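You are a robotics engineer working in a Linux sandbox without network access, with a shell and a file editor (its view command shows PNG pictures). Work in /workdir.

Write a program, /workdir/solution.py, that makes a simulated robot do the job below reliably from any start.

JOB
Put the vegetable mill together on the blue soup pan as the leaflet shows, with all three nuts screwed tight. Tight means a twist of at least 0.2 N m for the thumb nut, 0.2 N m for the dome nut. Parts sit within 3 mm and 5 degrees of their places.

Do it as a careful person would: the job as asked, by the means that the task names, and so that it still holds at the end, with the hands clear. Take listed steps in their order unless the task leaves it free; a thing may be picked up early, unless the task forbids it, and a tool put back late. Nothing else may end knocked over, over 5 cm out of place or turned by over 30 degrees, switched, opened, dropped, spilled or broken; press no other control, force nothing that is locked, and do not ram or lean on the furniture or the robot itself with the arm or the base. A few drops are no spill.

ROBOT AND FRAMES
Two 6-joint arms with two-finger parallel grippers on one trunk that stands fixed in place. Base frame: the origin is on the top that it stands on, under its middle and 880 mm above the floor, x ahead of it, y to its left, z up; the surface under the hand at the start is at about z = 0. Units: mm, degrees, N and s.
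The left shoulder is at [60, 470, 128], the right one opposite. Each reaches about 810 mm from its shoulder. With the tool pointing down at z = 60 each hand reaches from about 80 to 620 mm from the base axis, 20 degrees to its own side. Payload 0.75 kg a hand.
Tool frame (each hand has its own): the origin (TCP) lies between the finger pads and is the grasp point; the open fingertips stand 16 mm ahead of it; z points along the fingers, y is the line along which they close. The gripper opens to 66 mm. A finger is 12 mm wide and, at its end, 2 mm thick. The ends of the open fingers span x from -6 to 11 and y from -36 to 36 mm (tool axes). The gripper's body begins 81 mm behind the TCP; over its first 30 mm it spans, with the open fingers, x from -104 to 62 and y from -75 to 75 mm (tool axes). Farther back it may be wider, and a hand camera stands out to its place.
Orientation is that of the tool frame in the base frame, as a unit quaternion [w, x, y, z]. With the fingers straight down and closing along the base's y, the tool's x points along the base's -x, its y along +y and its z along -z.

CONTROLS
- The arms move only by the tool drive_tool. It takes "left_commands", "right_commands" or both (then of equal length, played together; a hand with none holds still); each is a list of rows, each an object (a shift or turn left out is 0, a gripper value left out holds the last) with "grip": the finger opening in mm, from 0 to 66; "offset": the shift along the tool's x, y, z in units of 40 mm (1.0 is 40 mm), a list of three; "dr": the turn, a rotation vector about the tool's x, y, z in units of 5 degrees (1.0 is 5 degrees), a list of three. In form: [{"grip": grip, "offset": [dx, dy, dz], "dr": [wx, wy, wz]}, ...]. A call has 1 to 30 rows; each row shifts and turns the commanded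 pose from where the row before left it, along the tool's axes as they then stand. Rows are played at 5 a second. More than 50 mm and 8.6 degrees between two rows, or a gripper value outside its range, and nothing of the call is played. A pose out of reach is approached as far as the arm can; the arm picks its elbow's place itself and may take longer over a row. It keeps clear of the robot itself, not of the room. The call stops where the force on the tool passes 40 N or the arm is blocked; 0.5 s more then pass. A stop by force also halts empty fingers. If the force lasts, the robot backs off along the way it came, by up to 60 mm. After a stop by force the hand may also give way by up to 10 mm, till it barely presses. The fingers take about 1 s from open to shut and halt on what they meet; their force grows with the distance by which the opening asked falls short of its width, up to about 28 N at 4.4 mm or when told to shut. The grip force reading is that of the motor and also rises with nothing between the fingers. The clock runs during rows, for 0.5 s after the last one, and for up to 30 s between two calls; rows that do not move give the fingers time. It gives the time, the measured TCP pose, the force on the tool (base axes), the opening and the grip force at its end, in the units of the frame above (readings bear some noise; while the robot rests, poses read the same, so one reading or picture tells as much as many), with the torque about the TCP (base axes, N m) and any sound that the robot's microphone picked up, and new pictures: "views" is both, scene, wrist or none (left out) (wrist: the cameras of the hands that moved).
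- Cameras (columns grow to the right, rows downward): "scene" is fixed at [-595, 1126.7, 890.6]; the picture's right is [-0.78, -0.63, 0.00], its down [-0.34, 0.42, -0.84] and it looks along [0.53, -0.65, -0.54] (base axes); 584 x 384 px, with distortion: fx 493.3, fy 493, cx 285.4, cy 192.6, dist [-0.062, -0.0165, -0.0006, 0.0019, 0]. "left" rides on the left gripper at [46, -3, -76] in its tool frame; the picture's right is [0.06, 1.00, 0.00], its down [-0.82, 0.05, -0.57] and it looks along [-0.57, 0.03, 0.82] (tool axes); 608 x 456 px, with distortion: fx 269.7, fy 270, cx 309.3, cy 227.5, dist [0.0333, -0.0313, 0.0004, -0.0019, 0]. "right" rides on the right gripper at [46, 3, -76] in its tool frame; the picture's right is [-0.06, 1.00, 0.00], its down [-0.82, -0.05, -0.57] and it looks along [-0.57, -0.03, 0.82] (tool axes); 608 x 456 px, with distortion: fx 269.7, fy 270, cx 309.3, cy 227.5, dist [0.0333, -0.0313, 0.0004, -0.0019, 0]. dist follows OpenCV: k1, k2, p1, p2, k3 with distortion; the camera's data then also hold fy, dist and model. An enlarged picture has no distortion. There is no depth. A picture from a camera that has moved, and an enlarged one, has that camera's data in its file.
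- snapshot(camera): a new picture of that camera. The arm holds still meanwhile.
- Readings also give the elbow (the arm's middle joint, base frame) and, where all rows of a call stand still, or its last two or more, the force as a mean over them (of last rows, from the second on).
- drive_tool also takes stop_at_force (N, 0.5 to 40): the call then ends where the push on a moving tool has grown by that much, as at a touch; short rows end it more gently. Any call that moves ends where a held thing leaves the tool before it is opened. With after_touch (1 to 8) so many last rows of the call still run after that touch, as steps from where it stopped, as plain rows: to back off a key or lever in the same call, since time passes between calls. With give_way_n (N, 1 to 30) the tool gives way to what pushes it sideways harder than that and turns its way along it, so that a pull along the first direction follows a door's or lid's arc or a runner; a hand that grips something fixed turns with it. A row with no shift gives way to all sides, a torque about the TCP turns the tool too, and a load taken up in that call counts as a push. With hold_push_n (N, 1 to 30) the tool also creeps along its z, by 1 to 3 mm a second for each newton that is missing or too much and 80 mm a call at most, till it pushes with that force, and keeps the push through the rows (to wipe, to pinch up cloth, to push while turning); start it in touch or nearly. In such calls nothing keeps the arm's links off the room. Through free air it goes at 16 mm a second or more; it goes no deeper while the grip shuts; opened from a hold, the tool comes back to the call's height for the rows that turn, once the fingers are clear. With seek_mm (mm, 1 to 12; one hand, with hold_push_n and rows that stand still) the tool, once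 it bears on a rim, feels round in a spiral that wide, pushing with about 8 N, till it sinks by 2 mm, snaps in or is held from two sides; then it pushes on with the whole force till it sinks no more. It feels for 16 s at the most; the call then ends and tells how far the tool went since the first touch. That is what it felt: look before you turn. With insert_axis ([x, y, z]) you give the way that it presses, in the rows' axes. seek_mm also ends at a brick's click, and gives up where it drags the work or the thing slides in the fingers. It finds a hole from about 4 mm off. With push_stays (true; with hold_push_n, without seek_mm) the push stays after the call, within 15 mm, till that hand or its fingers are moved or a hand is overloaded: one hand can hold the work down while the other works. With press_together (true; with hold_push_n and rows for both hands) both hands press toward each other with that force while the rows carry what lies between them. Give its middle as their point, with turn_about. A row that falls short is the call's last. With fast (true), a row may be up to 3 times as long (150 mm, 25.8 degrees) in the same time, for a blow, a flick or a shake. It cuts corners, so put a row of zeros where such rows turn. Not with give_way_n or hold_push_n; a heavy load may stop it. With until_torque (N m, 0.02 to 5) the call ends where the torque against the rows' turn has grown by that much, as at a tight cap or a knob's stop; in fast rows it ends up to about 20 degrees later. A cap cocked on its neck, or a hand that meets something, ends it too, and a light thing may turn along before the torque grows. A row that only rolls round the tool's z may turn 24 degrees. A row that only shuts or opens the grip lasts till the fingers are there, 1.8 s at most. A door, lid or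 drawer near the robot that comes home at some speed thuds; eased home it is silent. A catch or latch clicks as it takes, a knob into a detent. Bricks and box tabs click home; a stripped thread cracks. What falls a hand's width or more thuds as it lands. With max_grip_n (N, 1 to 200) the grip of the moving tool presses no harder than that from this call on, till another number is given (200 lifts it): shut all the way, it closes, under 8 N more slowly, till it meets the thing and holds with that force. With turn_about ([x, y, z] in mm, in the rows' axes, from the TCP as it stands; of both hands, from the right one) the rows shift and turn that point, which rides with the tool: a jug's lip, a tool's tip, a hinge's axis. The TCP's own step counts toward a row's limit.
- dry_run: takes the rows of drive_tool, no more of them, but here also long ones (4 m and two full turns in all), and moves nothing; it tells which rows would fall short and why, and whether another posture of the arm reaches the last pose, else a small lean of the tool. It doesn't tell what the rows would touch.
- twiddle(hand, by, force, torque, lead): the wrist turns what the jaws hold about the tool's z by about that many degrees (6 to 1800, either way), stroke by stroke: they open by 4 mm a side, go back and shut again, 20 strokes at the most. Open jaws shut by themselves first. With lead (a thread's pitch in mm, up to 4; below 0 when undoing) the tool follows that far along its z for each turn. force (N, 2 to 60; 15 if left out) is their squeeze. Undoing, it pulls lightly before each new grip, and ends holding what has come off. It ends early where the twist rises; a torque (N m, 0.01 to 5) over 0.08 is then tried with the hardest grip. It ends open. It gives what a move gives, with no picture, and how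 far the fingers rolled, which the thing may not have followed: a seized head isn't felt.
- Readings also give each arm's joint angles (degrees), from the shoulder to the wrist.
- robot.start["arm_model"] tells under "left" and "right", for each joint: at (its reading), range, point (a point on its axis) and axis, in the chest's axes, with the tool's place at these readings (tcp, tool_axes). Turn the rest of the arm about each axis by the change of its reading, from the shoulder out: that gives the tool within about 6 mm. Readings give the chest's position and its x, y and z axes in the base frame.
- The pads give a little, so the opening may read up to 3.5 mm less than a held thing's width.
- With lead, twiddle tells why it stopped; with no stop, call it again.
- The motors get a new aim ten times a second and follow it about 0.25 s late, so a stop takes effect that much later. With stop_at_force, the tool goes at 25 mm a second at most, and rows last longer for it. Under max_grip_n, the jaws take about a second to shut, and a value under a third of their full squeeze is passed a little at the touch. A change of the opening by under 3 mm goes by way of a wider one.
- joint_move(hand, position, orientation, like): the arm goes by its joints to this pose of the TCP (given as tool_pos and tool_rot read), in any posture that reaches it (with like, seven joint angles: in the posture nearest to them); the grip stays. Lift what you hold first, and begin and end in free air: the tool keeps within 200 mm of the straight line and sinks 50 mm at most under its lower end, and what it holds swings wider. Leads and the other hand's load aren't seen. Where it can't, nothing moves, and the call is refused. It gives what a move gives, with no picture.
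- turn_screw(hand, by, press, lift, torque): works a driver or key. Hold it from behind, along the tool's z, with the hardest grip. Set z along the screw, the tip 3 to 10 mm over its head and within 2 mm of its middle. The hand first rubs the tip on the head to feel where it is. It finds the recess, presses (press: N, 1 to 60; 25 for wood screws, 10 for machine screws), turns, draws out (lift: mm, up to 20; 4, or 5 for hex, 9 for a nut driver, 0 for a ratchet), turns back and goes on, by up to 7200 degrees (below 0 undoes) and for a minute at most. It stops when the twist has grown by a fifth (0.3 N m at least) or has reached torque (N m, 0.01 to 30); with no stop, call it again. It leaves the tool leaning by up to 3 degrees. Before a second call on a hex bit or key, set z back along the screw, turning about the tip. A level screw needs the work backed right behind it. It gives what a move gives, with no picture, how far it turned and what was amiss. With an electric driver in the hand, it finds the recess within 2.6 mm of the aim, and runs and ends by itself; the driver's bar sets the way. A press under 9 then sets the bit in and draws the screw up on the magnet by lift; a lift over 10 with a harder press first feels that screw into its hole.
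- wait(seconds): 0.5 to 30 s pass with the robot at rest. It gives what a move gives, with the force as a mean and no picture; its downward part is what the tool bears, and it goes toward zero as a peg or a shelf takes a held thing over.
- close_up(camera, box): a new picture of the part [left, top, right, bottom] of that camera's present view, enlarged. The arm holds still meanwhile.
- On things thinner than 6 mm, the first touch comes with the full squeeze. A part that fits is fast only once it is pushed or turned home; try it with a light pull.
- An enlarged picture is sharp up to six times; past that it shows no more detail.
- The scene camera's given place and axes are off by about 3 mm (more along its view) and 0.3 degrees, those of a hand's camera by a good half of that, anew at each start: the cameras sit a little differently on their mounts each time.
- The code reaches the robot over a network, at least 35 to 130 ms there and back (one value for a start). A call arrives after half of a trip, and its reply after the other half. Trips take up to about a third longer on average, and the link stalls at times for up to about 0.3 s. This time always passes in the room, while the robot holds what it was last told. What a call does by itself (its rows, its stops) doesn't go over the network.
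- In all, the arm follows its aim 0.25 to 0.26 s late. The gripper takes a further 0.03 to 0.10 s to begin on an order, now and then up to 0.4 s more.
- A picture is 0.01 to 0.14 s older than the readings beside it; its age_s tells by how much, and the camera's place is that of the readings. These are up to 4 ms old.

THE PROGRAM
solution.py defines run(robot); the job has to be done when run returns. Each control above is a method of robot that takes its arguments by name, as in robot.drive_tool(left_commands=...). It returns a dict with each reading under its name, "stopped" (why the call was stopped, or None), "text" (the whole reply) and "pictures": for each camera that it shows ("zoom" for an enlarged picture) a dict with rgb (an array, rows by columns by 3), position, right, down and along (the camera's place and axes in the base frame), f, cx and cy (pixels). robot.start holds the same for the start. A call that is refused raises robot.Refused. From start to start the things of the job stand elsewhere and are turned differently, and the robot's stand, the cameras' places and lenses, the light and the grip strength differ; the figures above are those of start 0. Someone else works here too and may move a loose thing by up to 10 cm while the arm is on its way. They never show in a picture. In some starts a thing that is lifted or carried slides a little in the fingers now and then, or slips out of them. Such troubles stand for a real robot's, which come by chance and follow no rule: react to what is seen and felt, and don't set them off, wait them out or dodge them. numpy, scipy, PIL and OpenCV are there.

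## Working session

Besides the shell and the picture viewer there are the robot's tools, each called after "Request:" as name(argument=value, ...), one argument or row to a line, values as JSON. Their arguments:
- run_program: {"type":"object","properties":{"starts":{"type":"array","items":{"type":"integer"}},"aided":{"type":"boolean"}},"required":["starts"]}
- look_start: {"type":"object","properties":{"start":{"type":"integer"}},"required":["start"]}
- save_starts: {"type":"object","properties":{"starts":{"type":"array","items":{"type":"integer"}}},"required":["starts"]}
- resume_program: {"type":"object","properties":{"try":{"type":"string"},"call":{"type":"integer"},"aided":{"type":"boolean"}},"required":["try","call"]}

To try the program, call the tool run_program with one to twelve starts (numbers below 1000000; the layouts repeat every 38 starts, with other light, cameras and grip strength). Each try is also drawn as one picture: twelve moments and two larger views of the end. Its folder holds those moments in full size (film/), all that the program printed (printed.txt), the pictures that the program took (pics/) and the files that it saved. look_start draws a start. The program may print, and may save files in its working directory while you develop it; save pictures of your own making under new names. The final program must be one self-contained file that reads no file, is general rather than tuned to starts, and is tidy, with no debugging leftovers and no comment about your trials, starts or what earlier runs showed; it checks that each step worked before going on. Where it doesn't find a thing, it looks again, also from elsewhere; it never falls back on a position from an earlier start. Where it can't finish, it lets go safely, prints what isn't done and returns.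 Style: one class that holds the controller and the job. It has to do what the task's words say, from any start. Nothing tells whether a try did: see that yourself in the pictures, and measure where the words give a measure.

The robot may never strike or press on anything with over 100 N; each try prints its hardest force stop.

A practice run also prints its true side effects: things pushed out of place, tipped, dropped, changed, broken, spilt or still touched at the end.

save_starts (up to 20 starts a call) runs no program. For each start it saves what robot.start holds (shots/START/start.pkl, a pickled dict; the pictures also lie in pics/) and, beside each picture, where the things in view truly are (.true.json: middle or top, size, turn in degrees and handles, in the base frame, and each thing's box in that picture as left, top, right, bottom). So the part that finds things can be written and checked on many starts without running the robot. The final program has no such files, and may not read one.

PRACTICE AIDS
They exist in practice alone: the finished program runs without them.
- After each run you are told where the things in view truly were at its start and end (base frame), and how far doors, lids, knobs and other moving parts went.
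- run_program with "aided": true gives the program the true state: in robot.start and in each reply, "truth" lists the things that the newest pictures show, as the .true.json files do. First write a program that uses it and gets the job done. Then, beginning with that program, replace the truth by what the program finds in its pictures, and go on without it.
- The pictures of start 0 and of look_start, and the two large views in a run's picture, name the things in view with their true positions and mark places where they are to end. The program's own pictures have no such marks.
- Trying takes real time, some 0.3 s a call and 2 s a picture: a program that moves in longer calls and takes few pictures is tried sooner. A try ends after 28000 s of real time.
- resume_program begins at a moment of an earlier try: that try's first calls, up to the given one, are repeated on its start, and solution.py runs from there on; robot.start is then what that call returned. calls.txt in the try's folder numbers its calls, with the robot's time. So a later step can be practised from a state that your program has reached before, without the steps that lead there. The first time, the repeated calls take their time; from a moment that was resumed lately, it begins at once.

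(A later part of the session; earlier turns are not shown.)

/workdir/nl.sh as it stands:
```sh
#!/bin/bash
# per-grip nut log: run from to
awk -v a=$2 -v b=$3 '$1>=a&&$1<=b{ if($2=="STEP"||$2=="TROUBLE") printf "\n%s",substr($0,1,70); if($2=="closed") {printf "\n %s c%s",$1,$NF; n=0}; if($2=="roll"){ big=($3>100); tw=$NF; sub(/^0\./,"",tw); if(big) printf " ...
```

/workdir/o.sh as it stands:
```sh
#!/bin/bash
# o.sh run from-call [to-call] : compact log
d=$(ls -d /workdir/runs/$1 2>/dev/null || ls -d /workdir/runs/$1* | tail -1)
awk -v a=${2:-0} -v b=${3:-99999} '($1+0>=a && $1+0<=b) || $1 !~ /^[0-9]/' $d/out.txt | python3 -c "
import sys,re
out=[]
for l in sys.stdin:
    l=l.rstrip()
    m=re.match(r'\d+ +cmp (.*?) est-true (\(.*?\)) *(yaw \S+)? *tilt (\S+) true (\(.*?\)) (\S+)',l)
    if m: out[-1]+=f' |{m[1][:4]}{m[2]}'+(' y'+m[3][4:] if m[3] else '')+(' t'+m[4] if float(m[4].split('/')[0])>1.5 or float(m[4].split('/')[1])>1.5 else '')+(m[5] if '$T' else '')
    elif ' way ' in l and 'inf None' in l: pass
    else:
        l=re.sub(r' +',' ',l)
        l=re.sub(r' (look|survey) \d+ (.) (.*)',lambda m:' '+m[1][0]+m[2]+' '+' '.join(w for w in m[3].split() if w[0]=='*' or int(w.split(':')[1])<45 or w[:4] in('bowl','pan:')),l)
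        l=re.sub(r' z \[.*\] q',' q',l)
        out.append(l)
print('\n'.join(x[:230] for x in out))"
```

```bash
cd /workdir; for a in "94 466 482" "100 340 356" "100 500 516" "100 678 695" "103 710 725" "108 496 512" "111 458 474" "111 679 695" "91 219 240"; do set -- $a; echo "=== $1"; T=1 ./o.sh 048_start$1 $2 $3 | cut -c1-200; done
```

```text
=== 94
466 settle 2 (0.3 -0.1 0.5 0.0 0.2 0.0)
470 SINK (0.4 0.7 3.8 0.1 -0.1 0.2) 5.5/1 4.3/5 3.8/9
471 ll bowl:77 pan:62 *nut2:83 |nut (0.8 4.0 0.3) t2.4/3(333 353 166)
471 TROUBLE the nut 2 does not go home @ ['fasten', 'install', 'place']
472 STEP fasten nut 2 try 1 clock 614 cpu 63
472 seated nut 2 False (-1.6 0.4 32.0 -1.7 -1.7 5.1)
472 way nut 2 0.1 left (1 -1 22) lean 2 (332 354 155)
472 route l (332 353 217) q (-26 -11 104 3 87 53) 0.0s
474 ll *bowl:70 pan:75 *nut2:84 |nut (0.5 4.1 -0.2)(332 350 193) |bowl(-0.0 4.0 0.5) y-0(334 242 73)
475 settle 1 (0.4 -1.1 0.4 -0.0 -0.1 -0.1)
477 ll *bowl:72 pan:73 *nut2:86
477 ll *nut2:80 *bowl:85 |nut (0.1 4.7 -1.0)(333 350 176) |bowl(0.0 4.0 0.5) y-0(334 242 73)
481 settle 4 (0.0 -0.0 0.6 0.1 0.1 -0.1)
 bowl (0.6 0.2 0.2 0.0 -0.0 0.0)
 disc (0.1 0.2 -0.1 -0.2 -0.0 0.0)
 paddle (0.1 -0.6 -0.3 -1.2 0.1 -0.4)
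 spring (-1.0 1.5 -0.0 3.2 0.5 5.2)
 bar (-0.7 0.2 -0.6 1.2 0.4 0.2)
 nut 1 (0.2 -0.5 -0.3 0.1 -0.0 -5.0)
 nut 2 (-0.1 -0.1 -0.7 0.5 -0.0 0.4)
 crank (-0.7 -1.0 -0.2 1.3 -0.4 0.4)
 dome (-0.8 -1.3 -0.4 2.2 -0.0 -5.6)
=== 100
340 settle 1 (0.5 -0.4 -0.8 -0.2 0.1 -0.1)
344 SINK (0.0 0.9 3.7 0.0 -0.3 -0.0) 4.3/10 4.1/17 3.8/20
345 ll bar:39 *nut1:80 |nut (8.1 -0.4 -0.1) t0.2/2(358 330 166)
345 TROUBLE the nut 1 does not go home @ ['fasten', 'install', 'place']
346 STEP fasten nut 1 try 1 clock 400 cpu 54
346 seated nut 1 False (-0.4 1.2 26.3 0.2 -0.9 -2.7)
346 way nut 1 0.0 left (-0 2 24) lean 29 (365 329 155)
346 route l (366 330 219) q (-11 6 90 -23 105 -51) 0.0s
348 ll *bowl:88 *nut1:88 |nut (8.0 -0.6 -1.3) t1.4/2(358 333 194) |bowl(7.4 -0.9 -0.0) y-1(362 221 73)
349 settle 1 (-1.5 -1.0 0.8 -0.2 0.3 0.0)
351 ll *bowl:82 *nut1:82
351 ll *nut1:80 *bowl:100 |nut (8.1 -1.2 0.3) t1.1/3(358 328 175) |bowl(7.2 -0.9 0.1) y-1(362 221 73)
353 settle 2 (-0.3 -0.5 1.0 -0.0 -0.1 -0.4)
 bowl (1.4 0.2 0.3 -0.0 -0.1 -0.3)
 disc (1.1 0.1 -0.1 0.1 -0.1 -2.2)
 paddle (-0.7 0.6 -0.6 -0.4 1.2 1.6)
 spring (1.3 3.3 0.1 3.4 -1.6 6.9)
 bar (0.3 0.9 -1.0 0.8 0.1 -0.1)
 nut 1 (-0.1 0.6 -0.3 0.3 -0.2 4.4)
 nut 2 (-0.0 -0.6 -0.4 -0.2 -0.0 3.1)
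 crank (-1.6 0.0 0.1 0.3 -1.2 1.7)
 dome (0.1 1.3 -0.2 0.3 -1.1 -6.1)
=== 100
500 settle 4 (0.5 0.5 0.6 0.2 0.0 0.1)
505 SINK (-0.1 -0.0 4.4 -0.0 -0.0 -0.0) 6.6/1 5.5/3 5.2/4 5.0/9
506 ll bowl:82 *nut2:82 |nut (7.1 -0.9 0.7)(361 114 166)
506 TROUBLE the nut 2 does not go home @ ['fasten', 'install', 'place']
507 STEP fasten nut 2 try 3 clock 625 cpu 65
507 seated nut 2 False (1.6 1.7 26.5 0.7 -0.2 -4.6)
507 way nut 2 0.0 left (-3 2 23) lean 29 (367 113 156)
507 route l (363 115 218) q (-56 4 91 18 63 -41) 0.0s
509 ll *bowl:74 *nut2:79 |nut (7.2 -0.5 1.3)(359 114 194) |bowl(8.7 -0.4 0.4) y-1(359 221 73)
510 settle 1 (0.3 0.5 1.8 -0.4 -0.1 -0.2)
512 ll *bowl:80 *nut2:78
512 ll *nut2:90 *bowl:100 |nut (6.9 -0.2 1.3)(360 115 175) |bowl(8.7 -0.3 0.4) y-1(359 221 73)
513 settle 1 (-0.3 0.1 0.3 -0.3 0.0 0.2)
 bowl (1.4 0.2 0.3 -0.0 -0.1 -0.3)
 disc (1.1 0.1 -0.1 0.1 -0.1 -2.2)
 paddle (-0.7 0.6 -0.6 -0.4 1.2 1.6)
 spring (1.3 3.3 0.1 3.4 -1.6 6.9)
 bar (0.3 0.9 -1.0 0.8 0.1 -0.1)
 nut 1 (-0.1 0.6 -0.3 0.3 -0.2 4.4)
 nut 2 (-0.0 -0.6 -0.4 -0.2 -0.0 3.1)
 crank (-1.6 0.0 0.1 0.3 -1.2 1.7)
 dome (0.1 1.3 -0.2 0.3 -1.1 -6.1)
=== 100
678 settle 3 (-0.1 -0.8 0.5 0.4 -0.1 0.0)
683 SINK (-0.7 0.7 2.5 0.2 -0.5 -0.4) 5.2/3 3.1/3 1.7/14 1.6/6
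684 ll bowl:86 *dome:65 |dome(7.3 0.4 1.3) t2.8/3(362 219 181)
684 TROUBLE the dome does not go home @ ['fasten', 'install', 'place']
685 STEP fasten dome try 1 clock 857 cpu 83
685 seated dome False (0.7 -1.9 32.8 -1.1 -0.3 -2.9)
685 way dome 0.0 left (-1 -3 21) lean 19 (369 219 170)
685 route l (372 219 232) q (-31 15 72 -15 106 -53) 0.0s
687 ll bowl:85 *dome:64 *padd:91 |dome(7.8 0.1 1.1) t1.9/2(363 218 210) |padd(8.1 0.4 1.9) y0 t1.6/1(363 220 80)
689 settle 2 (-0.1 -0.3 1.0 -0.2 0.0 0.0)
691 ll bowl:88 *dome:66 *padd:89
691 ll *dome:74 *padd:94 |dome(7.4 0.4 1.1) t1.5/2(362 217 191) |padd(8.1 0.4 1.8) y0 t1.7/1(363 220 80)
694 settle 3 (-0.1 0.3 -0.4 0.0 -0.1 -0.0)
 bowl (1.4 0.2 0.3 -0.0 -0.1 -0.3)
 disc (1.1 0.1 -0.1 0.1 -0.1 -2.2)
 paddle (-0.7 0.6 -0.6 -0.4 1.2 1.6)
 spring (1.3 3.3 0.1 3.4 -1.6 6.9)
 bar (0.3 0.9 -1.0 0.8 0.1 -0.1)
 nut 1 (-0.1 0.6 -0.3 0.3 -0.2 4.4)
 nut 2 (-0.0 -0.6 -0.4 -0.2 -0.0 3.1)
 crank (-1.6 0.0 0.1 0.3 -1.2 1.7)
 dome (0.1 1.3 -0.2 0.3 -1.1 -6.1)
=== 103
714 SINK (-2.1 1.1 -0.2 0.6 0.5 0.1) 2.9/3 2.4/7 -0.2/16 0.0/5
715 ll bowl:84 nut1:12 cran:0 bar:10 *dome:80 |dome(-0.7 -1.4 -0.4) t2.4/2(342 193 181)
715 TROUBLE the dome does not go home @ ['fasten', 'install', 'place']
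716 STEP fasten dome try 1 clock 959 cpu 86
716 seated dome False (3.7 -5.8 37.4 -2.0 -1.3 -4.9)
716 way dome 0.0 left (-3 1 17) lean 17 (346 196 169)
716 route l (346 200 226) q (-48 15 71 11 107 41) 0.0s
718 ll bowl:87 *dome:78 nut2:0 *padd:82 |dome(0.5 -1.0 0.2)(347 197 209) |padd(-0.0 -2.6 0.6) y-2(348 198 80)
720 settle 2 (-0.1 -0.6 -1.5 -0.1 0.2 0.1)
722 ll bowl:94 *dome:79 *padd:89
722 ll *dome:85 *padd:91 |dome(0.3 -0.9 0.1)(347 196 187) |padd(0.3 -2.4 0.6) y-2(348 198 80)
725 settle 3 (0.3 0.3 -1.2 -0.2 0.2 0.2)
 bowl (-0.8 -0.8 0.4 0.0 -0.1 0.4)
 disc (0.8 -0.5 -0.0 0.2 -0.1 1.3)
 paddle (-1.7 -0.9 -0.3 -0.8 2.0 1.4)
 spring (0.4 0.5 0.0 -0.1 -0.2 7.0)
 bar (1.2 0.3 -0.7 2.4 -0.3 -0.7)
 nut 1 (-0.3 0.1 -0.4 0.7 0.1 2.2)
 nut 2 (-0.2 0.8 -0.2 0.3 0.5 1.3)
 crank (-0.5 0.2 -0.2 0.2 -0.8 -1.4)
 dome (0.4 -0.9 0.0 1.1 -0.4 -3.4)
=== 108
497 settle 4 (-0.0 0.5 -1.2 -0.0 0.4 -0.3)
500 SINK (0.2 1.1 4.6 0.1 -0.0 -0.2) 4.9/4 4.5/10
501 ll bowl:84 pan:76 *nut2:85 |nut (-3.1 3.1 0.1)(346 260 167)
501 TROUBLE the nut 2 does not go home @ ['fasten', 'install', 'place']
502 STEP fasten nut 2 try 1 clock 634 cpu 58
502 seated nut 2 False (0.9 2.4 27.6 0.2 0.2 0.3)
502 way nut 2 0.1 left (-0 0 22) lean 0 (343 260 155)
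502 route l (343 260 217) q (-37 -1 93 -1 87 52) 0.0s
504 ll *bowl:74 pan:74 *nut2:86 |nut (-3.0 2.8 -0.3)(346 258 196) |bowl(-0.6 3.2 0.3) y1(349 149 73)
505 settle 1 (-0.5 -1.0 -1.8 -0.1 -0.1 -0.1)
507 ll *bowl:74 pan:53 *nut2:85
507 ll *nut2:84 *bowl:103 |nut (-3.0 3.5 0.5)(344 256 172) |bowl(-0.5 3.1 0.3) y1(349 149 73)
509 settle 2 (-0.8 -0.1 -0.1 -0.1 -0.0 -0.1)
 bowl (-0.8 0.7 0.1 0.2 0.0 0.5)
 disc (-0.2 0.8 -0.1 0.2 -0.2 2.9)
 paddle (-0.8 0.3 -0.7 -0.7 1.3 -4.0)
 spring (-0.7 0.6 0.1 0.1 0.1 -3.7)
 bar (-0.8 -0.3 -0.4 -0.1 0.2 0.0)
 nut 1 (-0.0 -0.3 -0.4 0.4 -0.0 3.9)
 nut 2 (-0.0 0.2 -0.3 0.1 -0.6 6.1)
 crank (-1.1 -0.1 0.5 0.1 -0.3 1.6)
 dome (0.5 0.9 0.2 0.6 -0.9 5.2)
=== 111
458 settle 4 (0.5 -0.6 0.2 -0.3 -0.0 0.2)
462 SINK (1.0 0.1 4.3 -0.1 -0.4 0.6) 5.0/6 4.7/14 4.4/15
463 ll bowl:69 pan:70 *nut2:84 |nut (1.5 5.1 0.3) t1.2/2(354 332 166)
463 TROUBLE the nut 2 does not go home @ ['fasten', 'install', 'place']
464 STEP fasten nut 2 try 1 clock 569 cpu 66
464 seated nut 2 False (0.0 2.0 27.8 0.9 0.9 -0.3)
464 way nut 2 0.1 left (3 1 23) lean 1 (353 336 155)
464 route l (353 339 218) q (-25 -7 100 0 87 59) 0.0s
466 ll *bowl:61 pan:63 *nut2:82 |nut (1.4 6.0 0.1)(350 329 195) |bowl(1.3 6.5 0.5) y-0(361 221 73)
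467 settle 1 (-0.3 -1.6 -0.4 0.2 -0.1 -0.1)
469 ll *bowl:74 pan:67 *nut2:81
469 ll *nut2:78 *bowl:87 |nut (1.2 5.5 0.3)(352 330 174) |bowl(1.5 6.7 0.5) y-0(361 221 73)
471 settle 2 (-0.6 0.1 -1.2 0.1 -0.0 0.1)
 bowl (0.3 0.5 0.2 -0.0 -0.1 0.2)
 disc (0.8 -0.6 0.0 0.1 -0.2 -1.3)
 paddle (0.2 0.7 -0.3 -1.1 0.9 1.5)
 spring (0.3 0.4 -0.0 -0.4 -0.7 2.1)
 bar (0.2 0.5 -0.3 1.1 0.4 -0.0)
 nut 1 (0.2 -0.6 -0.6 0.2 0.3 3.4)
 nut 2 (0.4 -0.0 -0.5 0.3 -0.5 1.1)
 crank (-1.2 -0.7 -0.3 1.3 -0.9 0.7)
 dome (-1.4 -0.6 -0.4 1.0 -1.4 3.6)
=== 111
679 settle 1 (0.4 0.4 -1.2 0.1 -0.1 -0.1)
683 SINK (-1.2 1.0 3.5 -0.1 0.0 -0.3) 4.4/2 3.6/3 3.3/12
684 ll bowl:81 *dome:68 |dome(0.5 6.9 0.3)(359 224 181)
684 TROUBLE the dome does not go home @ ['fasten', 'install', 'place']
685 STEP fasten dome try 1 clock 856 cpu 86
685 seated dome False (1.0 1.2 33.0 1.2 -0.4 -0.2)
685 way dome 0.0 left (0 -0 22) lean 15 (360 230 170)
685 route l (360 231 232) q (-33 11 76 -12 102 -46) 0.0s
687 ll bowl:75 *dome:65 *padd:74 |dome(1.1 7.2 1.2)(360 223 205) |padd(1.7 6.8 1.8) y0(359 222 80)
689 settle 2 (0.7 0.8 -0.1 0.1 -0.1 -0.1)
691 ll bowl:80 *dome:63 *padd:77
691 ll *dome:70 *padd:81 |dome(1.5 6.6 1.4) t1.0/2(360 224 189) |padd(1.8 7.0 1.7) y0(359 222 80)
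693 settle 2 (-0.4 0.4 -0.3 -0.0 0.1 -0.1)
 bowl (0.3 0.5 0.2 -0.0 -0.1 0.2)
 disc (0.8 -0.6 0.0 0.1 -0.2 -1.3)
 paddle (0.2 0.7 -0.3 -1.1 0.9 1.5)
 spring (0.3 0.4 -0.0 -0.4 -0.7 2.1)
 bar (0.2 0.5 -0.3 1.1 0.4 -0.0)
 nut 1 (0.2 -0.6 -0.6 0.2 0.3 3.4)
 nut 2 (0.4 -0.0 -0.5 0.3 -0.5 1.1)
 crank (-1.2 -0.7 -0.3 1.3 -0.9 0.7)
 dome (-1.4 -0.6 -0.4 1.0 -1.4 3.6)
=== 91
220 settle 2 (-0.6 0.2 0.8 -0.0 0.0 -0.0)
224 SINK (-0.2 -0.6 33.7 -0.2 -0.1 0.1) 36.6/1 34.5/4 33.7/7
225 ll bowl:75 *bar:75 |bar(-9.4 8.4 -0.4) y0(365 274 181)
225 TROUBLE the bar does not go home @ ['install', 'place']
226 STEP install bar try 1 clock 276 cpu 34
226 seated bar False (-2.9 3.0 51.1 -0.6 0.5 0.4)
226 way bar 0.1 left (-2 0 16) lean 15 (352 280 147)
226 route l (352 281 225) q (-25 -6 99 -17 79 66) 0.0s
228 ll *bowl:77 *bar:78 |bar(-9.6 9.4 -0.1) y0(362 271 210) |bowl(-10.3 8.1 0.2) y0(363 271 73)
229 settle 1 (-1.0 -1.0 2.7 -0.1 0.0 -0.2)
231 ll *bowl:84 *bar:79
231 ll *bar:86 *bowl:62 |bar(-9.6 8.4 0.5) y0(362 271 191) |bowl(-10.3 7.8 0.2) y0(363 271 73)
234 settle 3 (0.1 0.1 -0.7 -0.1 0.2 -0.1)
 bowl (0.1 0.3 0.2 0.1 -0.1 -0.3)
 disc (0.8 -0.9 -0.2 -0.0 -0.2 1.8)
 paddle (-0.6 0.6 -0.6 -0.4 1.1 -2.1)
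 spring (-1.3 -2.0 0.1 -0.2 -0.2 7.3)
 bar (0.3 0.4 -0.6 0.5 -0.1 0.1)
 nut 1 (0.3 -0.1 -0.6 -0.8 0.2 1.5)
 nut 2 (0.0 -0.2 -0.3 -0.0 0.1 -7.3)
 crank (-1.2 -0.1 0.4 0.5 -0.4 1.5)
 dome (0.2 -0.7 0.5 0.0 0.5 7.5)
```

```bash
cd /workdir; T=1 ./o.sh 048_start108 640 1230 | grep -v -E "settle|route" | cut -c1-170 | awk 'NR<=150' | grep -v -E '^[0-9]+ l. (bowl:[0-9]+ )?.*\*dome' | head -120
```

```text
653 SINK (-0.3 -0.0 0.9 0.0 0.1 -0.2) 17.0/3 13.5/2 10.9/3 10.7/4 6.4/0 3.2/1 2.4/2 -0.4/11 -0.3/-4
654 ll bowl:93 *cran:79 |cran(-1.7 3.1 1.1) y1(346 154 158)
658 ll bowl:90 *cran:77 |cran(1.3 3.5 6.5) y1 t5.5/6(344 152 153)
658 seated crank True (-0.5 -0.4 1.4 -4.4 2.1 -0.1)
658 STEP fasten dome try 0 clock 862 cpu 68
658 way dome 0.0 left (0 0 22) lean 0 (345 156 169)
672 closed dome 23.5
674 INHAND dome (0.4 -2.2 2.6 -0.8 -0.7 -0.2)
690 SINK (0.0 -0.3 -0.1 -0.1 -0.1 0.3) 6.5/2 4.1/6 2.7/2 0.0/5 -0.2/7
695 seated dome True (-0.1 -0.6 7.1 -0.1 1.1 -0.3)
708 closed dome 24.6
710 roll 203 q 43 rel-65/z175/y102/o2 Fz4 op24.6 twist 0.09
715 ll bowl:82 *cran:77 |cran(0.5 1.7 5.0) y1 t4.3/4(345 154 154)
728 closed dome 23.8
730 roll 202 q 42 rel96/z174/y100/o3 Fz8 op23.8 twist 0.03
735 ll bowl:81 *cran:74 |cran(0.6 2.3 5.2) y1 t3.2/3(345 152 154)
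746 closed dome 24.6
748 roll 200 q 40 rel-89/z174/y86/o4 Fz0 op24.6 twist 0.04
753 ll bowl:86 *cran:71 |cran(-0.6 2.1 4.0) y1 t1.9/2(345 153 155)
764 closed dome 23.2
766 roll 187 q 27 rel96/z174/y75/o4 Fz1 op23.2 twist 0.03
771 ll bowl:74 *cran:79 |cran(-1.1 2.4 4.1) y1 t1.8/2(346 152 155)
782 closed dome 23.8
784 roll 176 q 16 rel-71/z173/y70/o3 Fz9 op23.5 twist 0.01
789 ll bowl:82 *cran:77 |cran(-1.0 2.1 2.9) y2 t0.3/2(346 154 155)
800 closed dome 23.2
802 roll 171 q 12 rel121/z172/y67/o2 Fz7 op23.2 twist 0.04
807 ll bowl:81 *cran:79 |cran(-1.7 2.5 3.6) y1 t0.7/3(347 154 154)
818 closed dome 24.1
820 roll 167 q 8 rel-37/z172/y58/o0 Fz5 op24.1 twist 0.05
825 ll bowl:80 *cran:76 |cran(-2.9 2.7 7.3) y1 t3.9/6(348 154 151)
840 closed dome 24.9
842 roll 156 q -4 rel-163/z172/y28/o0 Fz3 op24.9 twist 0.04
847 ll bowl:80 *cran:72 |cran(-3.3 2.9 9.7) y2 t6.3/7(349 154 149)
861 closed dome 23.2
863 roll 126 q -34 rel84/z171/y15/o0 Fz6 op23.2 twist 0.05
867 roll -6 q -39 rel84/z171/y15/o0 Fz-5 op38.0 twist -0.02
868 ll bowl:76 *cran:73 |cran(-3.9 3.8 9.7) y1 t6.2/7(349 154 149)
879 closed dome 24.1
881 roll 112 q -47 rel19/z171/y-34/o0 Fz1 op24.1 twist 0.06
885 roll 7 q -40 rel19/z171/y-34/o0 Fz-5 op38.0 twist 0.00
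886 ll bowl:76 *cran:73 |cran(-3.0 5.9 8.8) y0 t6.1/7(348 153 150)
901 closed dome 24.4
903 roll 63 q -97 rel-29/z171/y-48/o0 Fz7 op24.4 twist 0.07
907 roll 56 q -41 rel-29/z171/y-48/o0 Fz-4 op38.6 twist 0.04
908 ll bowl:83 *cran:74 |cran(-2.7 7.8 8.4) y2 t13.3/6(348 153 150)
921 closed dome 24.4
923 roll 50 q -110 rel-77/z171/y-50/o0 Fz5 op24.4 twist -0.00
927 roll 69 q -41 rel-78/z171/y-50/o0 Fz-4 op38.6 twist -0.01
928 ll bowl:85 *cran:68 |cran(-3.7 9.6 8.3) y3 t16.6/6(349 152 150)
928 TROUBLE the crank does not turn @ ['fasten', 'hold_crank', 'spin']
928 STEP fasten dome try 1 clock 1215 cpu 118
932 ll *bowl:84 cran:29 *pan:68
932 ll *bowl:95 *pan:56 |bowl(-0.6 3.3 0.3) y1(346 154 73) |pan(-0.9 1.7 0.3) y1(347 152 0)
936 ll *bowl:82 cran:29 *pan:66
936 ll *bowl:89 *pan:73 |bowl(-1.0 2.7 0.4) y1(346 154 73) |pan(-0.9 1.8 0.3) y1(347 152 0)
941 lr *pan:75 *bowl:97
941 lr *bowl:106 *pan:70 |bowl(-1.2 2.5 0.3) y1(346 154 73) |pan(-1.0 1.5 0.3) y1(347 152 0)
941 SLIDE bowl (-2.5 -0.8 0.1 0.1 0.0 -3.9)
941 way bar 0.7 left (-50 0 13) lean 0 (346 155 147)
945 ll bowl:88 *bar:80 |bar(-1.0 3.4 -0.1) y1(346 154 147)
947 ll bowl:85 *bar:84 |bar(-1.0 3.5 -0.1) y1(346 154 147)
949 ll bowl:90 *bar:85 |bar(-1.0 3.5 -0.1) y1(346 154 147)
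951 closed bar 24.9
952 ll *bowl:97 |bowl(-0.5 3.1 0.3) y1(346 154 73)
954 ll *bowl:99 |bowl(-1.3 3.5 0.3) y1(346 153 73)
956 ll *bowl:98 |bowl(-1.1 4.1 0.3) y1(346 150 73)
958 ll *bowl:99 |bowl(-0.2 4.0 0.3) y1(346 150 73)
961 ll *bowl:88 |bowl(-0.4 4.4 0.3) y1(346 150 73)
961 SLID bowl (-0.1 -0.0 0.0 0.1 0.0 0.1)
965 ll *bowl:75 *pan:73
965 ll *bowl:93 *pan:72 |bowl(0.3 4.1 0.3) y1(346 150 73) |pan(-1.0 2.3 0.3) y1(347 152 0)
969 ll *bowl:87 *pan:72
969 ll *bowl:95 *pan:74 |bowl(-0.1 3.6 0.3) y1(346 150 73) |pan(-0.9 2.3 0.3) y1(347 152 0)
974 lr *bowl:80 cran:29 *pan:68
974 lr *bowl:90 *pan:73 |bowl(-0.2 3.7 0.3) y1(346 150 73) |pan(-0.9 2.4 0.3) y1(347 152 0)
987 closed dome 24.4
989 roll 55 q -105 rel-114/z171/y-64/o2 Fz0 op24.4 twist 0.06
993 roll 65 q -40 rel-114/z171/y-64/o1 Fz-1 op38.3 twist -0.00
994 ll bowl:88 *cran:72 |cran(-0.0 5.7 6.2) y3 t19.4/5(350 151 152)
1009 closed dome 23.2
1011 roll 38 q -123 rel-150/z170/y-65/o1 Fz4 op23.2 twist 0.05
1015 roll 84 q -39 rel-151/z170/y-65/o1 Fz-1 op38.3 twist -0.03
1016 ll bowl:88 *cran:76 |cran(-0.4 5.5 6.7) y4 t18.8/5(350 150 152)
1026 closed dome 24.4
1028 roll 37 q -123 rel173/z170/y-66/o1 Fz6 op24.1 twist 0.05
1032 roll 86 q -38 rel173/z170/y-66/o1 Fz-4 op38.3 twist -0.02
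1033 ll bowl:86 *cran:78 |cran(0.8 4.5 6.9) y3 t17.3/5(350 151 152)
1043 closed dome 24.9
1045 roll 35 q -125 rel168/z170/y-96/o2 Fz-0 op24.6 twist 0.04
1049 roll 87 q -38 rel168/z171/y-96/o2 Fz-4 op37.7 twist -0.02
1050 ll bowl:87 *cran:71 |cran(-0.6 5.0 4.2) y1 t1.9/2(347 151 155)
```

```bash
cd /workdir; cat /tmp/tr.py; for r in 108 103; do T=1 ./o.sh 048_start$r 105 170 | grep -E "way|INHAND|seated|STEP" | cut -c1-170; python3 /tmp/tr.py 048_start$r paddle 100 760 | awk 'NR%8==1' | cut -c1-150; done
```

```text
import sys,pickle,glob,os
d='/workdir/runs/'+sys.argv[1]; name=sys.argv[2]; a,b=map(int,sys.argv[3:5])
for n in range(a,b+1):
    f=f'{d}/r/p{n}.pkl'
    if os.path.exists(f):
        for x in pickle.load(open(f,'rb'))[3] or []:
            if name in x['name']: print(n,x['yaw'],x['tilt'],x['centre'],x['foot_top_z'],end=' | ')
        print()
105 INHAND disc (0.3 -1.1 2.3 -0.2 -0.2 0.0)
128 seated disc True (-0.2 -0.1 -0.0 0.2 -0.2 2.7)
128 STEP install paddle try 0 clock 156 cpu 17
128 way paddle 4.5 left (4 1 72) lean 30 (346 151 81)
143 INHAND paddle (-1.1 -0.4 -2.8 0.1 -0.7 0.6)
164 seated paddle True (0.6 -0.3 -0.2 -0.0 0.1 0.2)
164 STEP install spring try 0 clock 196 cpu 22
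164 way spring 1.1 right (-2 2 38) lean 15 (90 90 0)
164 way spring 0.2 left (0 0 37) lean 0 (346 153 106)
164 way spring 1.2 right (-1 2 38) lean 15 (120 -30 0)
105 90.0 0 [432.0, -80.0, 62.0] [12.0, 112.0] | 
135 90.0 0 [432.0, -80.0, 62.0] [12.0, 112.0] | 
170 111.0 0 [346.0, 149.0, 131.0] [81.0, 181.0] | 
200 111.0 0 [346.0, 149.0, 131.0] [81.0, 181.0] | 
258 110.0 0 [346.0, 150.0, 131.0] [81.0, 181.0] | 
289 110.0 0 [346.0, 150.0, 131.0] [81.0, 181.0] | 
334 110.0 0 [346.0, 150.0, 131.0] [81.0, 181.0] | 
361 110.0 0 [346.0, 150.0, 131.0] [81.0, 181.0] | 
389 110.0 0 [346.0, 150.0, 131.0] [81.0, 181.0] | 
469 109.0 0 [349.0, 150.0, 131.0] [81.0, 181.0] | 
501 109.0 0 [349.0, 150.0, 131.0] [81.0, 181.0] | 
526 109.0 0 [349.0, 150.0, 131.0] [81.0, 181.0] | 
605 103.0 0 [346.0, 153.0, 131.0] [81.0, 181.0] | 
630 103.0 0 [346.0, 153.0, 131.0] [81.0, 181.0] | 
665 104.0 1 [346.0, 152.0, 131.0] [81.0, 182.0] | 
700 105.0 0 [346.0, 152.0, 131.0] [81.0, 181.0] | 
740 100.0 0 [346.0, 152.0, 131.0] [81.0, 181.0] | 
110 seated disc True (-0.1 -0.7 0.1 0.2 -0.1 1.0)
110 STEP install paddle try 0 clock 139 cpu 19
110 way paddle 3.2 left (4 1 72) lean 30 (346 196 81)
123 INHAND paddle (0.3 0.3 0.7 0.3 -0.4 0.4)
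145 seated paddle True (0.0 0.6 -0.2 0.1 0.3 0.0)
145 STEP install spring try 0 clock 178 cpu 24
145 way spring 0.9 right (-2 1 38) lean 15 (120 60 0)
145 way spring 0.0 left (0 0 37) lean 0 (345 197 106)
145 way spring 0.8 right (-2 1 38) lean 15 (120 90 0)
161 INHAND spring (-0.9 -0.6 2.1 -1.0 2.1 -0.2)
106 90.0 0 [432.0, -30.0, 62.0] [12.0, 112.0] | 
129 122.0 0 [346.0, 196.0, 154.0] [103.0, 204.0] | 
165 122.0 0 [345.0, 195.0, 131.0] [81.0, 181.0] | 
196 122.0 0 [345.0, 195.0, 131.0] [81.0, 181.0] | 
251 122.0 0 [345.0, 195.0, 131.0] [81.0, 181.0] | 
282 122.0 0 [345.0, 195.0, 131.0] [81.0, 181.0] | 
325 122.0 0 [346.0, 195.0, 131.0] [81.0, 181.0] | 
353 122.0 0 [345.0, 195.0, 131.0] [81.0, 181.0] | 
422 120.0 0 [344.0, 197.0, 131.0] [81.0, 181.0] | 
473 117.0 0 [346.0, 197.0, 131.0] [81.0, 181.0] | 
497 117.0 0 [346.0, 197.0, 131.0] [81.0, 181.0] | 
544 117.0 0 [346.0, 197.0, 131.0] [81.0, 181.0] | 
609 116.0 0 [344.0, 197.0, 131.0] [81.0, 181.0] | 
639 116.0 0 [344.0, 197.0, 131.0] [81.0, 181.0] | 
663 116.0 0 [344.0, 197.0, 131.0] [81.0, 181.0] | 
703 118.0 1 [344.0, 198.0, 131.0] [80.0, 183.0] | 
738 98.0 1 [348.0, 197.0, 131.0] [80.0, 183.0] | 
754 98.0 1 [348.0, 197.0, 131.0] [80.0, 183.0] | 
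```

```bash
cd /workdir; cp -r src src_048; cat ed.py; cat harness.py | head -230; ./nl.sh 048_start110 452 670
```

```text
import glob
def sub(old,new,count=1):
    hits=[f for f in sorted(glob.glob('/workdir/src/*.py'))+['/workdir/harness.py'] if old in open(f).read()]
    n=sum(open(f).read().count(old) for f in hits)
    assert n==count,(n,hits,old[:70])
    for f in hits:
        t=open(f).read(); open(f,'w').write(t.replace(old,new))
import os,pickle,sys,time,traceback
from PIL import Image
NAMES={'vegetable mill leaflet':'leaflet','enamel soup pan':'pan','sieve disc':'disc','cross bar':'bar','mill parts board':'board','mill bowl':'bowl','mill paddle':'paddle','thumb nut':'nut','dome nut':'dome','mill spring':'spring','mill crank':'crank'}
def truth_pose(x):
    R=rz(rad(x['yaw'])); p=np.array([*x['centre'][:2],x['foot_top_z'][0]]); n=NAMES[x['name']]
    p=p+R@{'bowl':[0,43.5,0],'crank':[-33.3,0,0],'leaflet':[0,-96,0]}.get(n,[0,0,0])
    return frame(p,R@rz(np.pi/2) if n=='board' else R)
def F(v,d=1): return '('+' '.join(f'{x:.{d}f}' for x in np.ravel(v))+')'
def G6(g): return F(np.r_[g[:3],deg(g[3:])])
class Stop(Exception): pass
class Dev(Mill):
    def __init__(s,robot):
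        s.n=0; s.base=0; s.first=0; s.truth=[]; s.out=open('out.txt','w'); os.makedirs('o',exist_ok=True); os.makedirs('ck',exist_ok=True); os.makedirs('r',exist_ok=True); s.t0=time.process_time(); s.bad=[]; s.clock=0
        if OPT.get('ck'):
            s.__dict__.update(pickle.load(open('/workdir/'+OPT['ck'],'rb'))); s.robot=robot
            for a in s.arms.values(): a.view.rgb=a.view.smooth=None; a.__dict__.setdefault('post',None)
            s.take_readings(robot.start)
        else: Mill.__init__(s,robot)
    def say(s,*a): print(s.n,*a,file=s.out,flush=True)
    def mark(s,folder='ck'):
        d={k:v for k,v in s.__dict__.items() if k not in('robot','out','t0','bad','views')}
        d['arms']={h:SimpleNamespace(**{**vars(a),'view':SimpleNamespace(**{**vars(a.view),'rgb':None,'smooth':None,'fields':{},'colours':None})}) for h,a in s.arms.items()}
        pickle.dump(d,open(f'{folder}/{s.n}.pkl','wb'))
    def steps(s): return Mill.steps(s)[s.first:OPT.get('last',99)]
    def attempt(s,action,*args):
        names=[x[1:] for x in Mill.steps(s)]
        if (action,*args) in names: s.first=names.index((action,*args))
        elif OPT.get('stay'): return
        def logged(*a):
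            s.mark(); s.say('STEP',action.__name__,*a,'try',s.setbacks,'clock',round(s.clock),'cpu',round(time.process_time()-s.t0))
            try: action(*a)
            except RuntimeError as e:
                s.say('TROUBLE',e,'@',[f.name for f in traceback.extract_tb(e.__traceback__)][1:]); s.bad.append(str(e))
                if len(s.bad)>OPT.get('bad',99): raise Stop
                raise
        return Mill.attempt(s,logged,*args)
    def call(s,control,**k):
        try: r=Mill.call(s,control,**k)
        except RuntimeError as e: s.say('REFUSED',control,e.__cause__); raise
        s.n+=1; s.clock=r.get('clock',s.clock)
        if r.get('pictures'): pickle.dump((control,k,{c:{**p,'rgb':cv2.imencode('.png',p['rgb'],[cv2.IMWRITE_PNG_COMPRESSION,1])[1]} for c,p in r['pictures'].items()},r.get('truth')),open(f'r/p{s.n}.pkl','wb'))
        if 'truth' in r and r.get('pictures'): s.truth=r['truth']
        s.newest=r.get('truth')
        extra=[l for l in r.get('text','').split('\n') if l and not l.startswith(('left_','right_','chest','clock')) and 'picture' not in l]
        if control in('drive_tool','joint_move') and (r.get('stopped') or any(w in l for l in extra for w in('sound','hear','reach','crack','thud'))): s.say('  TEXT',' | '.join(extra)[:260])
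        for h in SHOULDER:
            if h+'_contact_force' in r: s.__dict__['f_'+h]=np.array(r[h+'_contact_force'])
        return r
    def picture(s,hand,at=None,times=3):
        v=Mill.picture(s,hand,at,times); v.n=s.n; s.views=getattr(s,'views',[])+[v]; return v
    def flush(s,tag,names=()):
        for v in s.__dict__.pop('views',[]):
            im=np.clip(v.rgb,0,255).astype('u1').copy()
            for m in s.things:
                if m in s.covered() and m not in names: continue
                P=inv(s.eye(v.hand))@s.pose(m); X=s.outline(v,m)(P)
                for u in pixels(v,carry(P,X[:,:3])).round().astype(int): im[u[1],u[0]]=(0,255,0) if v.fits.get(m,0)>=FITS else (255,0,255)
            Image.fromarray(im).save(f'o/{v.n:04}.jpg',quality=92,subsampling=0)
            s.say(' ',tag,v.n,v.hand[0],' '.join(f"{'*'*(m in names)}{m.replace(' ','')[:4]}:{q*100:.0f}" for m,q in v.fits.items()))
        for m in names:
            if m in s.things: s.cmp(m)
    def true(s,m):
        T=[(norm(truth_pose(x)[:3,3]-s.pose(m)[:3,3]),truth_pose(x),x) for x in s.truth if NAMES.get(x['name'])==m.rstrip(' 12')]
        return min(T,key=lambda t:t[0])[1:] if T else (None,None)
    def cmp(s,m):
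        O,x=s.true(m)
        if O is not None:
            E=s.pose(m); s.say('     cmp',m,'est-true',F(E[:3,3]-O[:3,3]),'yaw %.0f'%wrapped(yaw_of(E)-yaw_of(O),180)*(len(LOOKS[m].yaws)>1),'tilt %.1f/%s'%(deg(np.arccos(min(1,E[2,2]))),x['tilt']),'true',F(O[:3,3],0),x['yaw'])
    def look(s,hand,*names,closely=None):
        s.job=('look',(hand,*names),dict(closely=closely)); s.mark('r'); r=Mill.look(s,hand,*names,closely=closely); s.flush('look',names); return r
    def survey(s,hand,*old):
        s.job=('survey',(hand,),{}); s.mark('r'); had=set(s.things); Mill.survey(s,hand); s.flush('survey',[m for m in s.things if m not in had])
    def command(s,hand,path,**k):
        a=s.arms[hand]; rec=[hand,s.n,inverse(hand,a.command),a.joints.copy(),a.lag.copy(),np.array(path),s.load(hand),s.clock]
        Mill.command(s,hand,path,**k); pickle.dump(rec+[a.joints.copy(),a.felt_lag.copy(),s.clock],open('cmd.pkl','ab'))
    def keep_post(s,hand):
        a=s.arms[hand]
        if a.post is not None: o=s.off(hand,a.post); Mill.keep_post(s,hand); s.say('  post',o,s.off(hand,a.post))
    def route(s,hand,goal):
        t=time.process_time(); p=Mill.route(s,hand,goal); s.say('  route',hand[0],F(goal[:3,3],0),'z',[int(forward(hand,q)[2,3]) for q in p],'q',F(deg(p[-1]),0),'%.1fs'%(time.process_time()-t)); return p
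    def best_way(s,name,*a,**k):
        b=Mill.best_way(s,name,*a,**k); s.say('  way',name,'%.1f'%b[0],b[1],*([F(b[2][:3,3],0),'lean %.0f'%deg(np.arccos(min(1,-b[2][2,2]))),F(b[3][:3,3],0)] if b[1] else [])); return b
    def off(s,hand,T):
        A=s.tool(hand); return G6(np.r_[A[:3,3]-T[:3,3],Rotation.from_matrix(A[:3,:3]@T[:3,:3].T).as_rotvec()])
    def settle(s,hand,tool,within=.7):
        n=s.n; Mill.settle(s,hand,tool,within); s.say('  settle',s.n-n,s.off(hand,tool))
    def close_on(s,hand,name,width):
        try: Mill.close_on(s,hand,name,width)
        finally: s.say('  closed',name,s.arms[hand].opening)
    def pick(s,hand,name,grasp):
        t=Mill.pick(s,hand,name,grasp); s.say('  INHAND',name,G6(gap(inv(grasp)@t,s.pose_in(hand,name)))); return t
    def sink(s,hand,goal):
        s.trace=[]; Mill.sink(s,hand,goal); s.say('  SINK',s.off(hand,goal),' '.join('%.1f/%.0f'%(z-goal[2,3],f) for z,f in s.trace[-9:])); s.trace=None
    def glide(s,hand,tool,*a,**k):
        Mill.glide(s,hand,tool,*a,**k)
        if getattr(s,'trace',None) is not None: s.trace.append((s.tool(hand)[2,3],s.__dict__['f_'+hand][2]))
    def seated(s,name):
        r=Mill.seated(s,name); g=s.off_seat(name)[1]
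        if norm(g[:3])<60: s.say('  seated',name,r,G6(g))
        return r
    def roll(s,hand,angle,*a,**k):
        r=Mill.roll(s,hand,angle,*a,**k)
        if angle>-20: s.say('  roll %.0f'%angle,'stop'*r,'q %.0f'%deg(s.arms[hand].joints[5]),s.nut_truth(hand),'twist %.2f'%s.arms[hand].twist)
        return r
    def nut_truth(s,hand):
        L=getattr(s,'newest',None) or []; T={NAMES.get(x['name']):x for x in L}; at=s.tool(hand)[:3,3]
        N=[x for x in L if 'nut' in x['name'] and norm(x['centre'][:2]-at[:2])<15]; base='paddle' if N and 'dome' in N[0]['name'] else 'bowl'
        tail='Fz%.0f op%.1f'%(s.__dict__['f_'+hand][2],s.arms[hand].opening)
        if not N or base not in T: return '- '+tail
        return 'rel%d/z%d/y%d%s '%(wrapped(N[0]['yaw']-T[base]['yaw']),N[0]['foot_top_z'][0],T[base]['yaw'],'/o%d'%wrapped(T['crank']['yaw']-T[base]['yaw'],90) if base=='paddle' and 'crank' in T else '')+tail
    def slide(s,name,goal,*a):
        s.say('  SLIDE',name,G6(gap(goal,s.pose_in(s.things[name].on,name)))); Mill.slide(s,name,goal,*a); s.say('  SLID',name,G6(gap(goal,s.pose_in(s.things[name].on,name))))
def run(robot):
    m=Dev(robot)
    try: exec(open('/workdir/'+OPT['xp']).read(),{**globals(),'m':m}) if OPT.get('xp') else m.work()
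    except Stop: pass
    except Exception: m.say(traceback.format_exc()); print(traceback.format_exc()[-400:])
    m.say('END clock',round(m.clock),'cpu',round(time.process_time()-m.t0),*[f'\n   {n} {G6(m.off_seat(n)[1])}' for n in m.done if n in m.things])

452 STEP fasten nut 2 try 0 clock 590 cpu 54
 464 c24.3
 501 c24.3
 532 c25.5 [ q159 rel-24/z160/y92 Fz0 08]
 541 c25.2 [ q159 rel11/z160/y92 Fz-0 06]
 550 c24.3 [ q160 rel54/z158/y91 Fz1 03]
 559 c24.3 [ q160 rel98/z159/y91 Fz-0 06]
 568 c24.6 [ q160 rel143/z157/y91 Fz-2 06]
573 TROUBLE the nut 2 does not go down @ ['fasten', 'screw']
575 STEP fasten nut 2 try 1 clock 775 cpu 64
 605 c25.2
 639 c25.2 [ q160 rel-170/z157/y89 Fz-1 05]
 647 c24.9 [S q105 rel-69/z155/y90 Fz1 -0.15]
 656 c24.6 rel-71/z155/y89 Fz-1 -71:16 -75:22 -79:24 -83:29 -86:36 -90:39
669 STEP fit_crank try 0 clock 911 cpu 72
```

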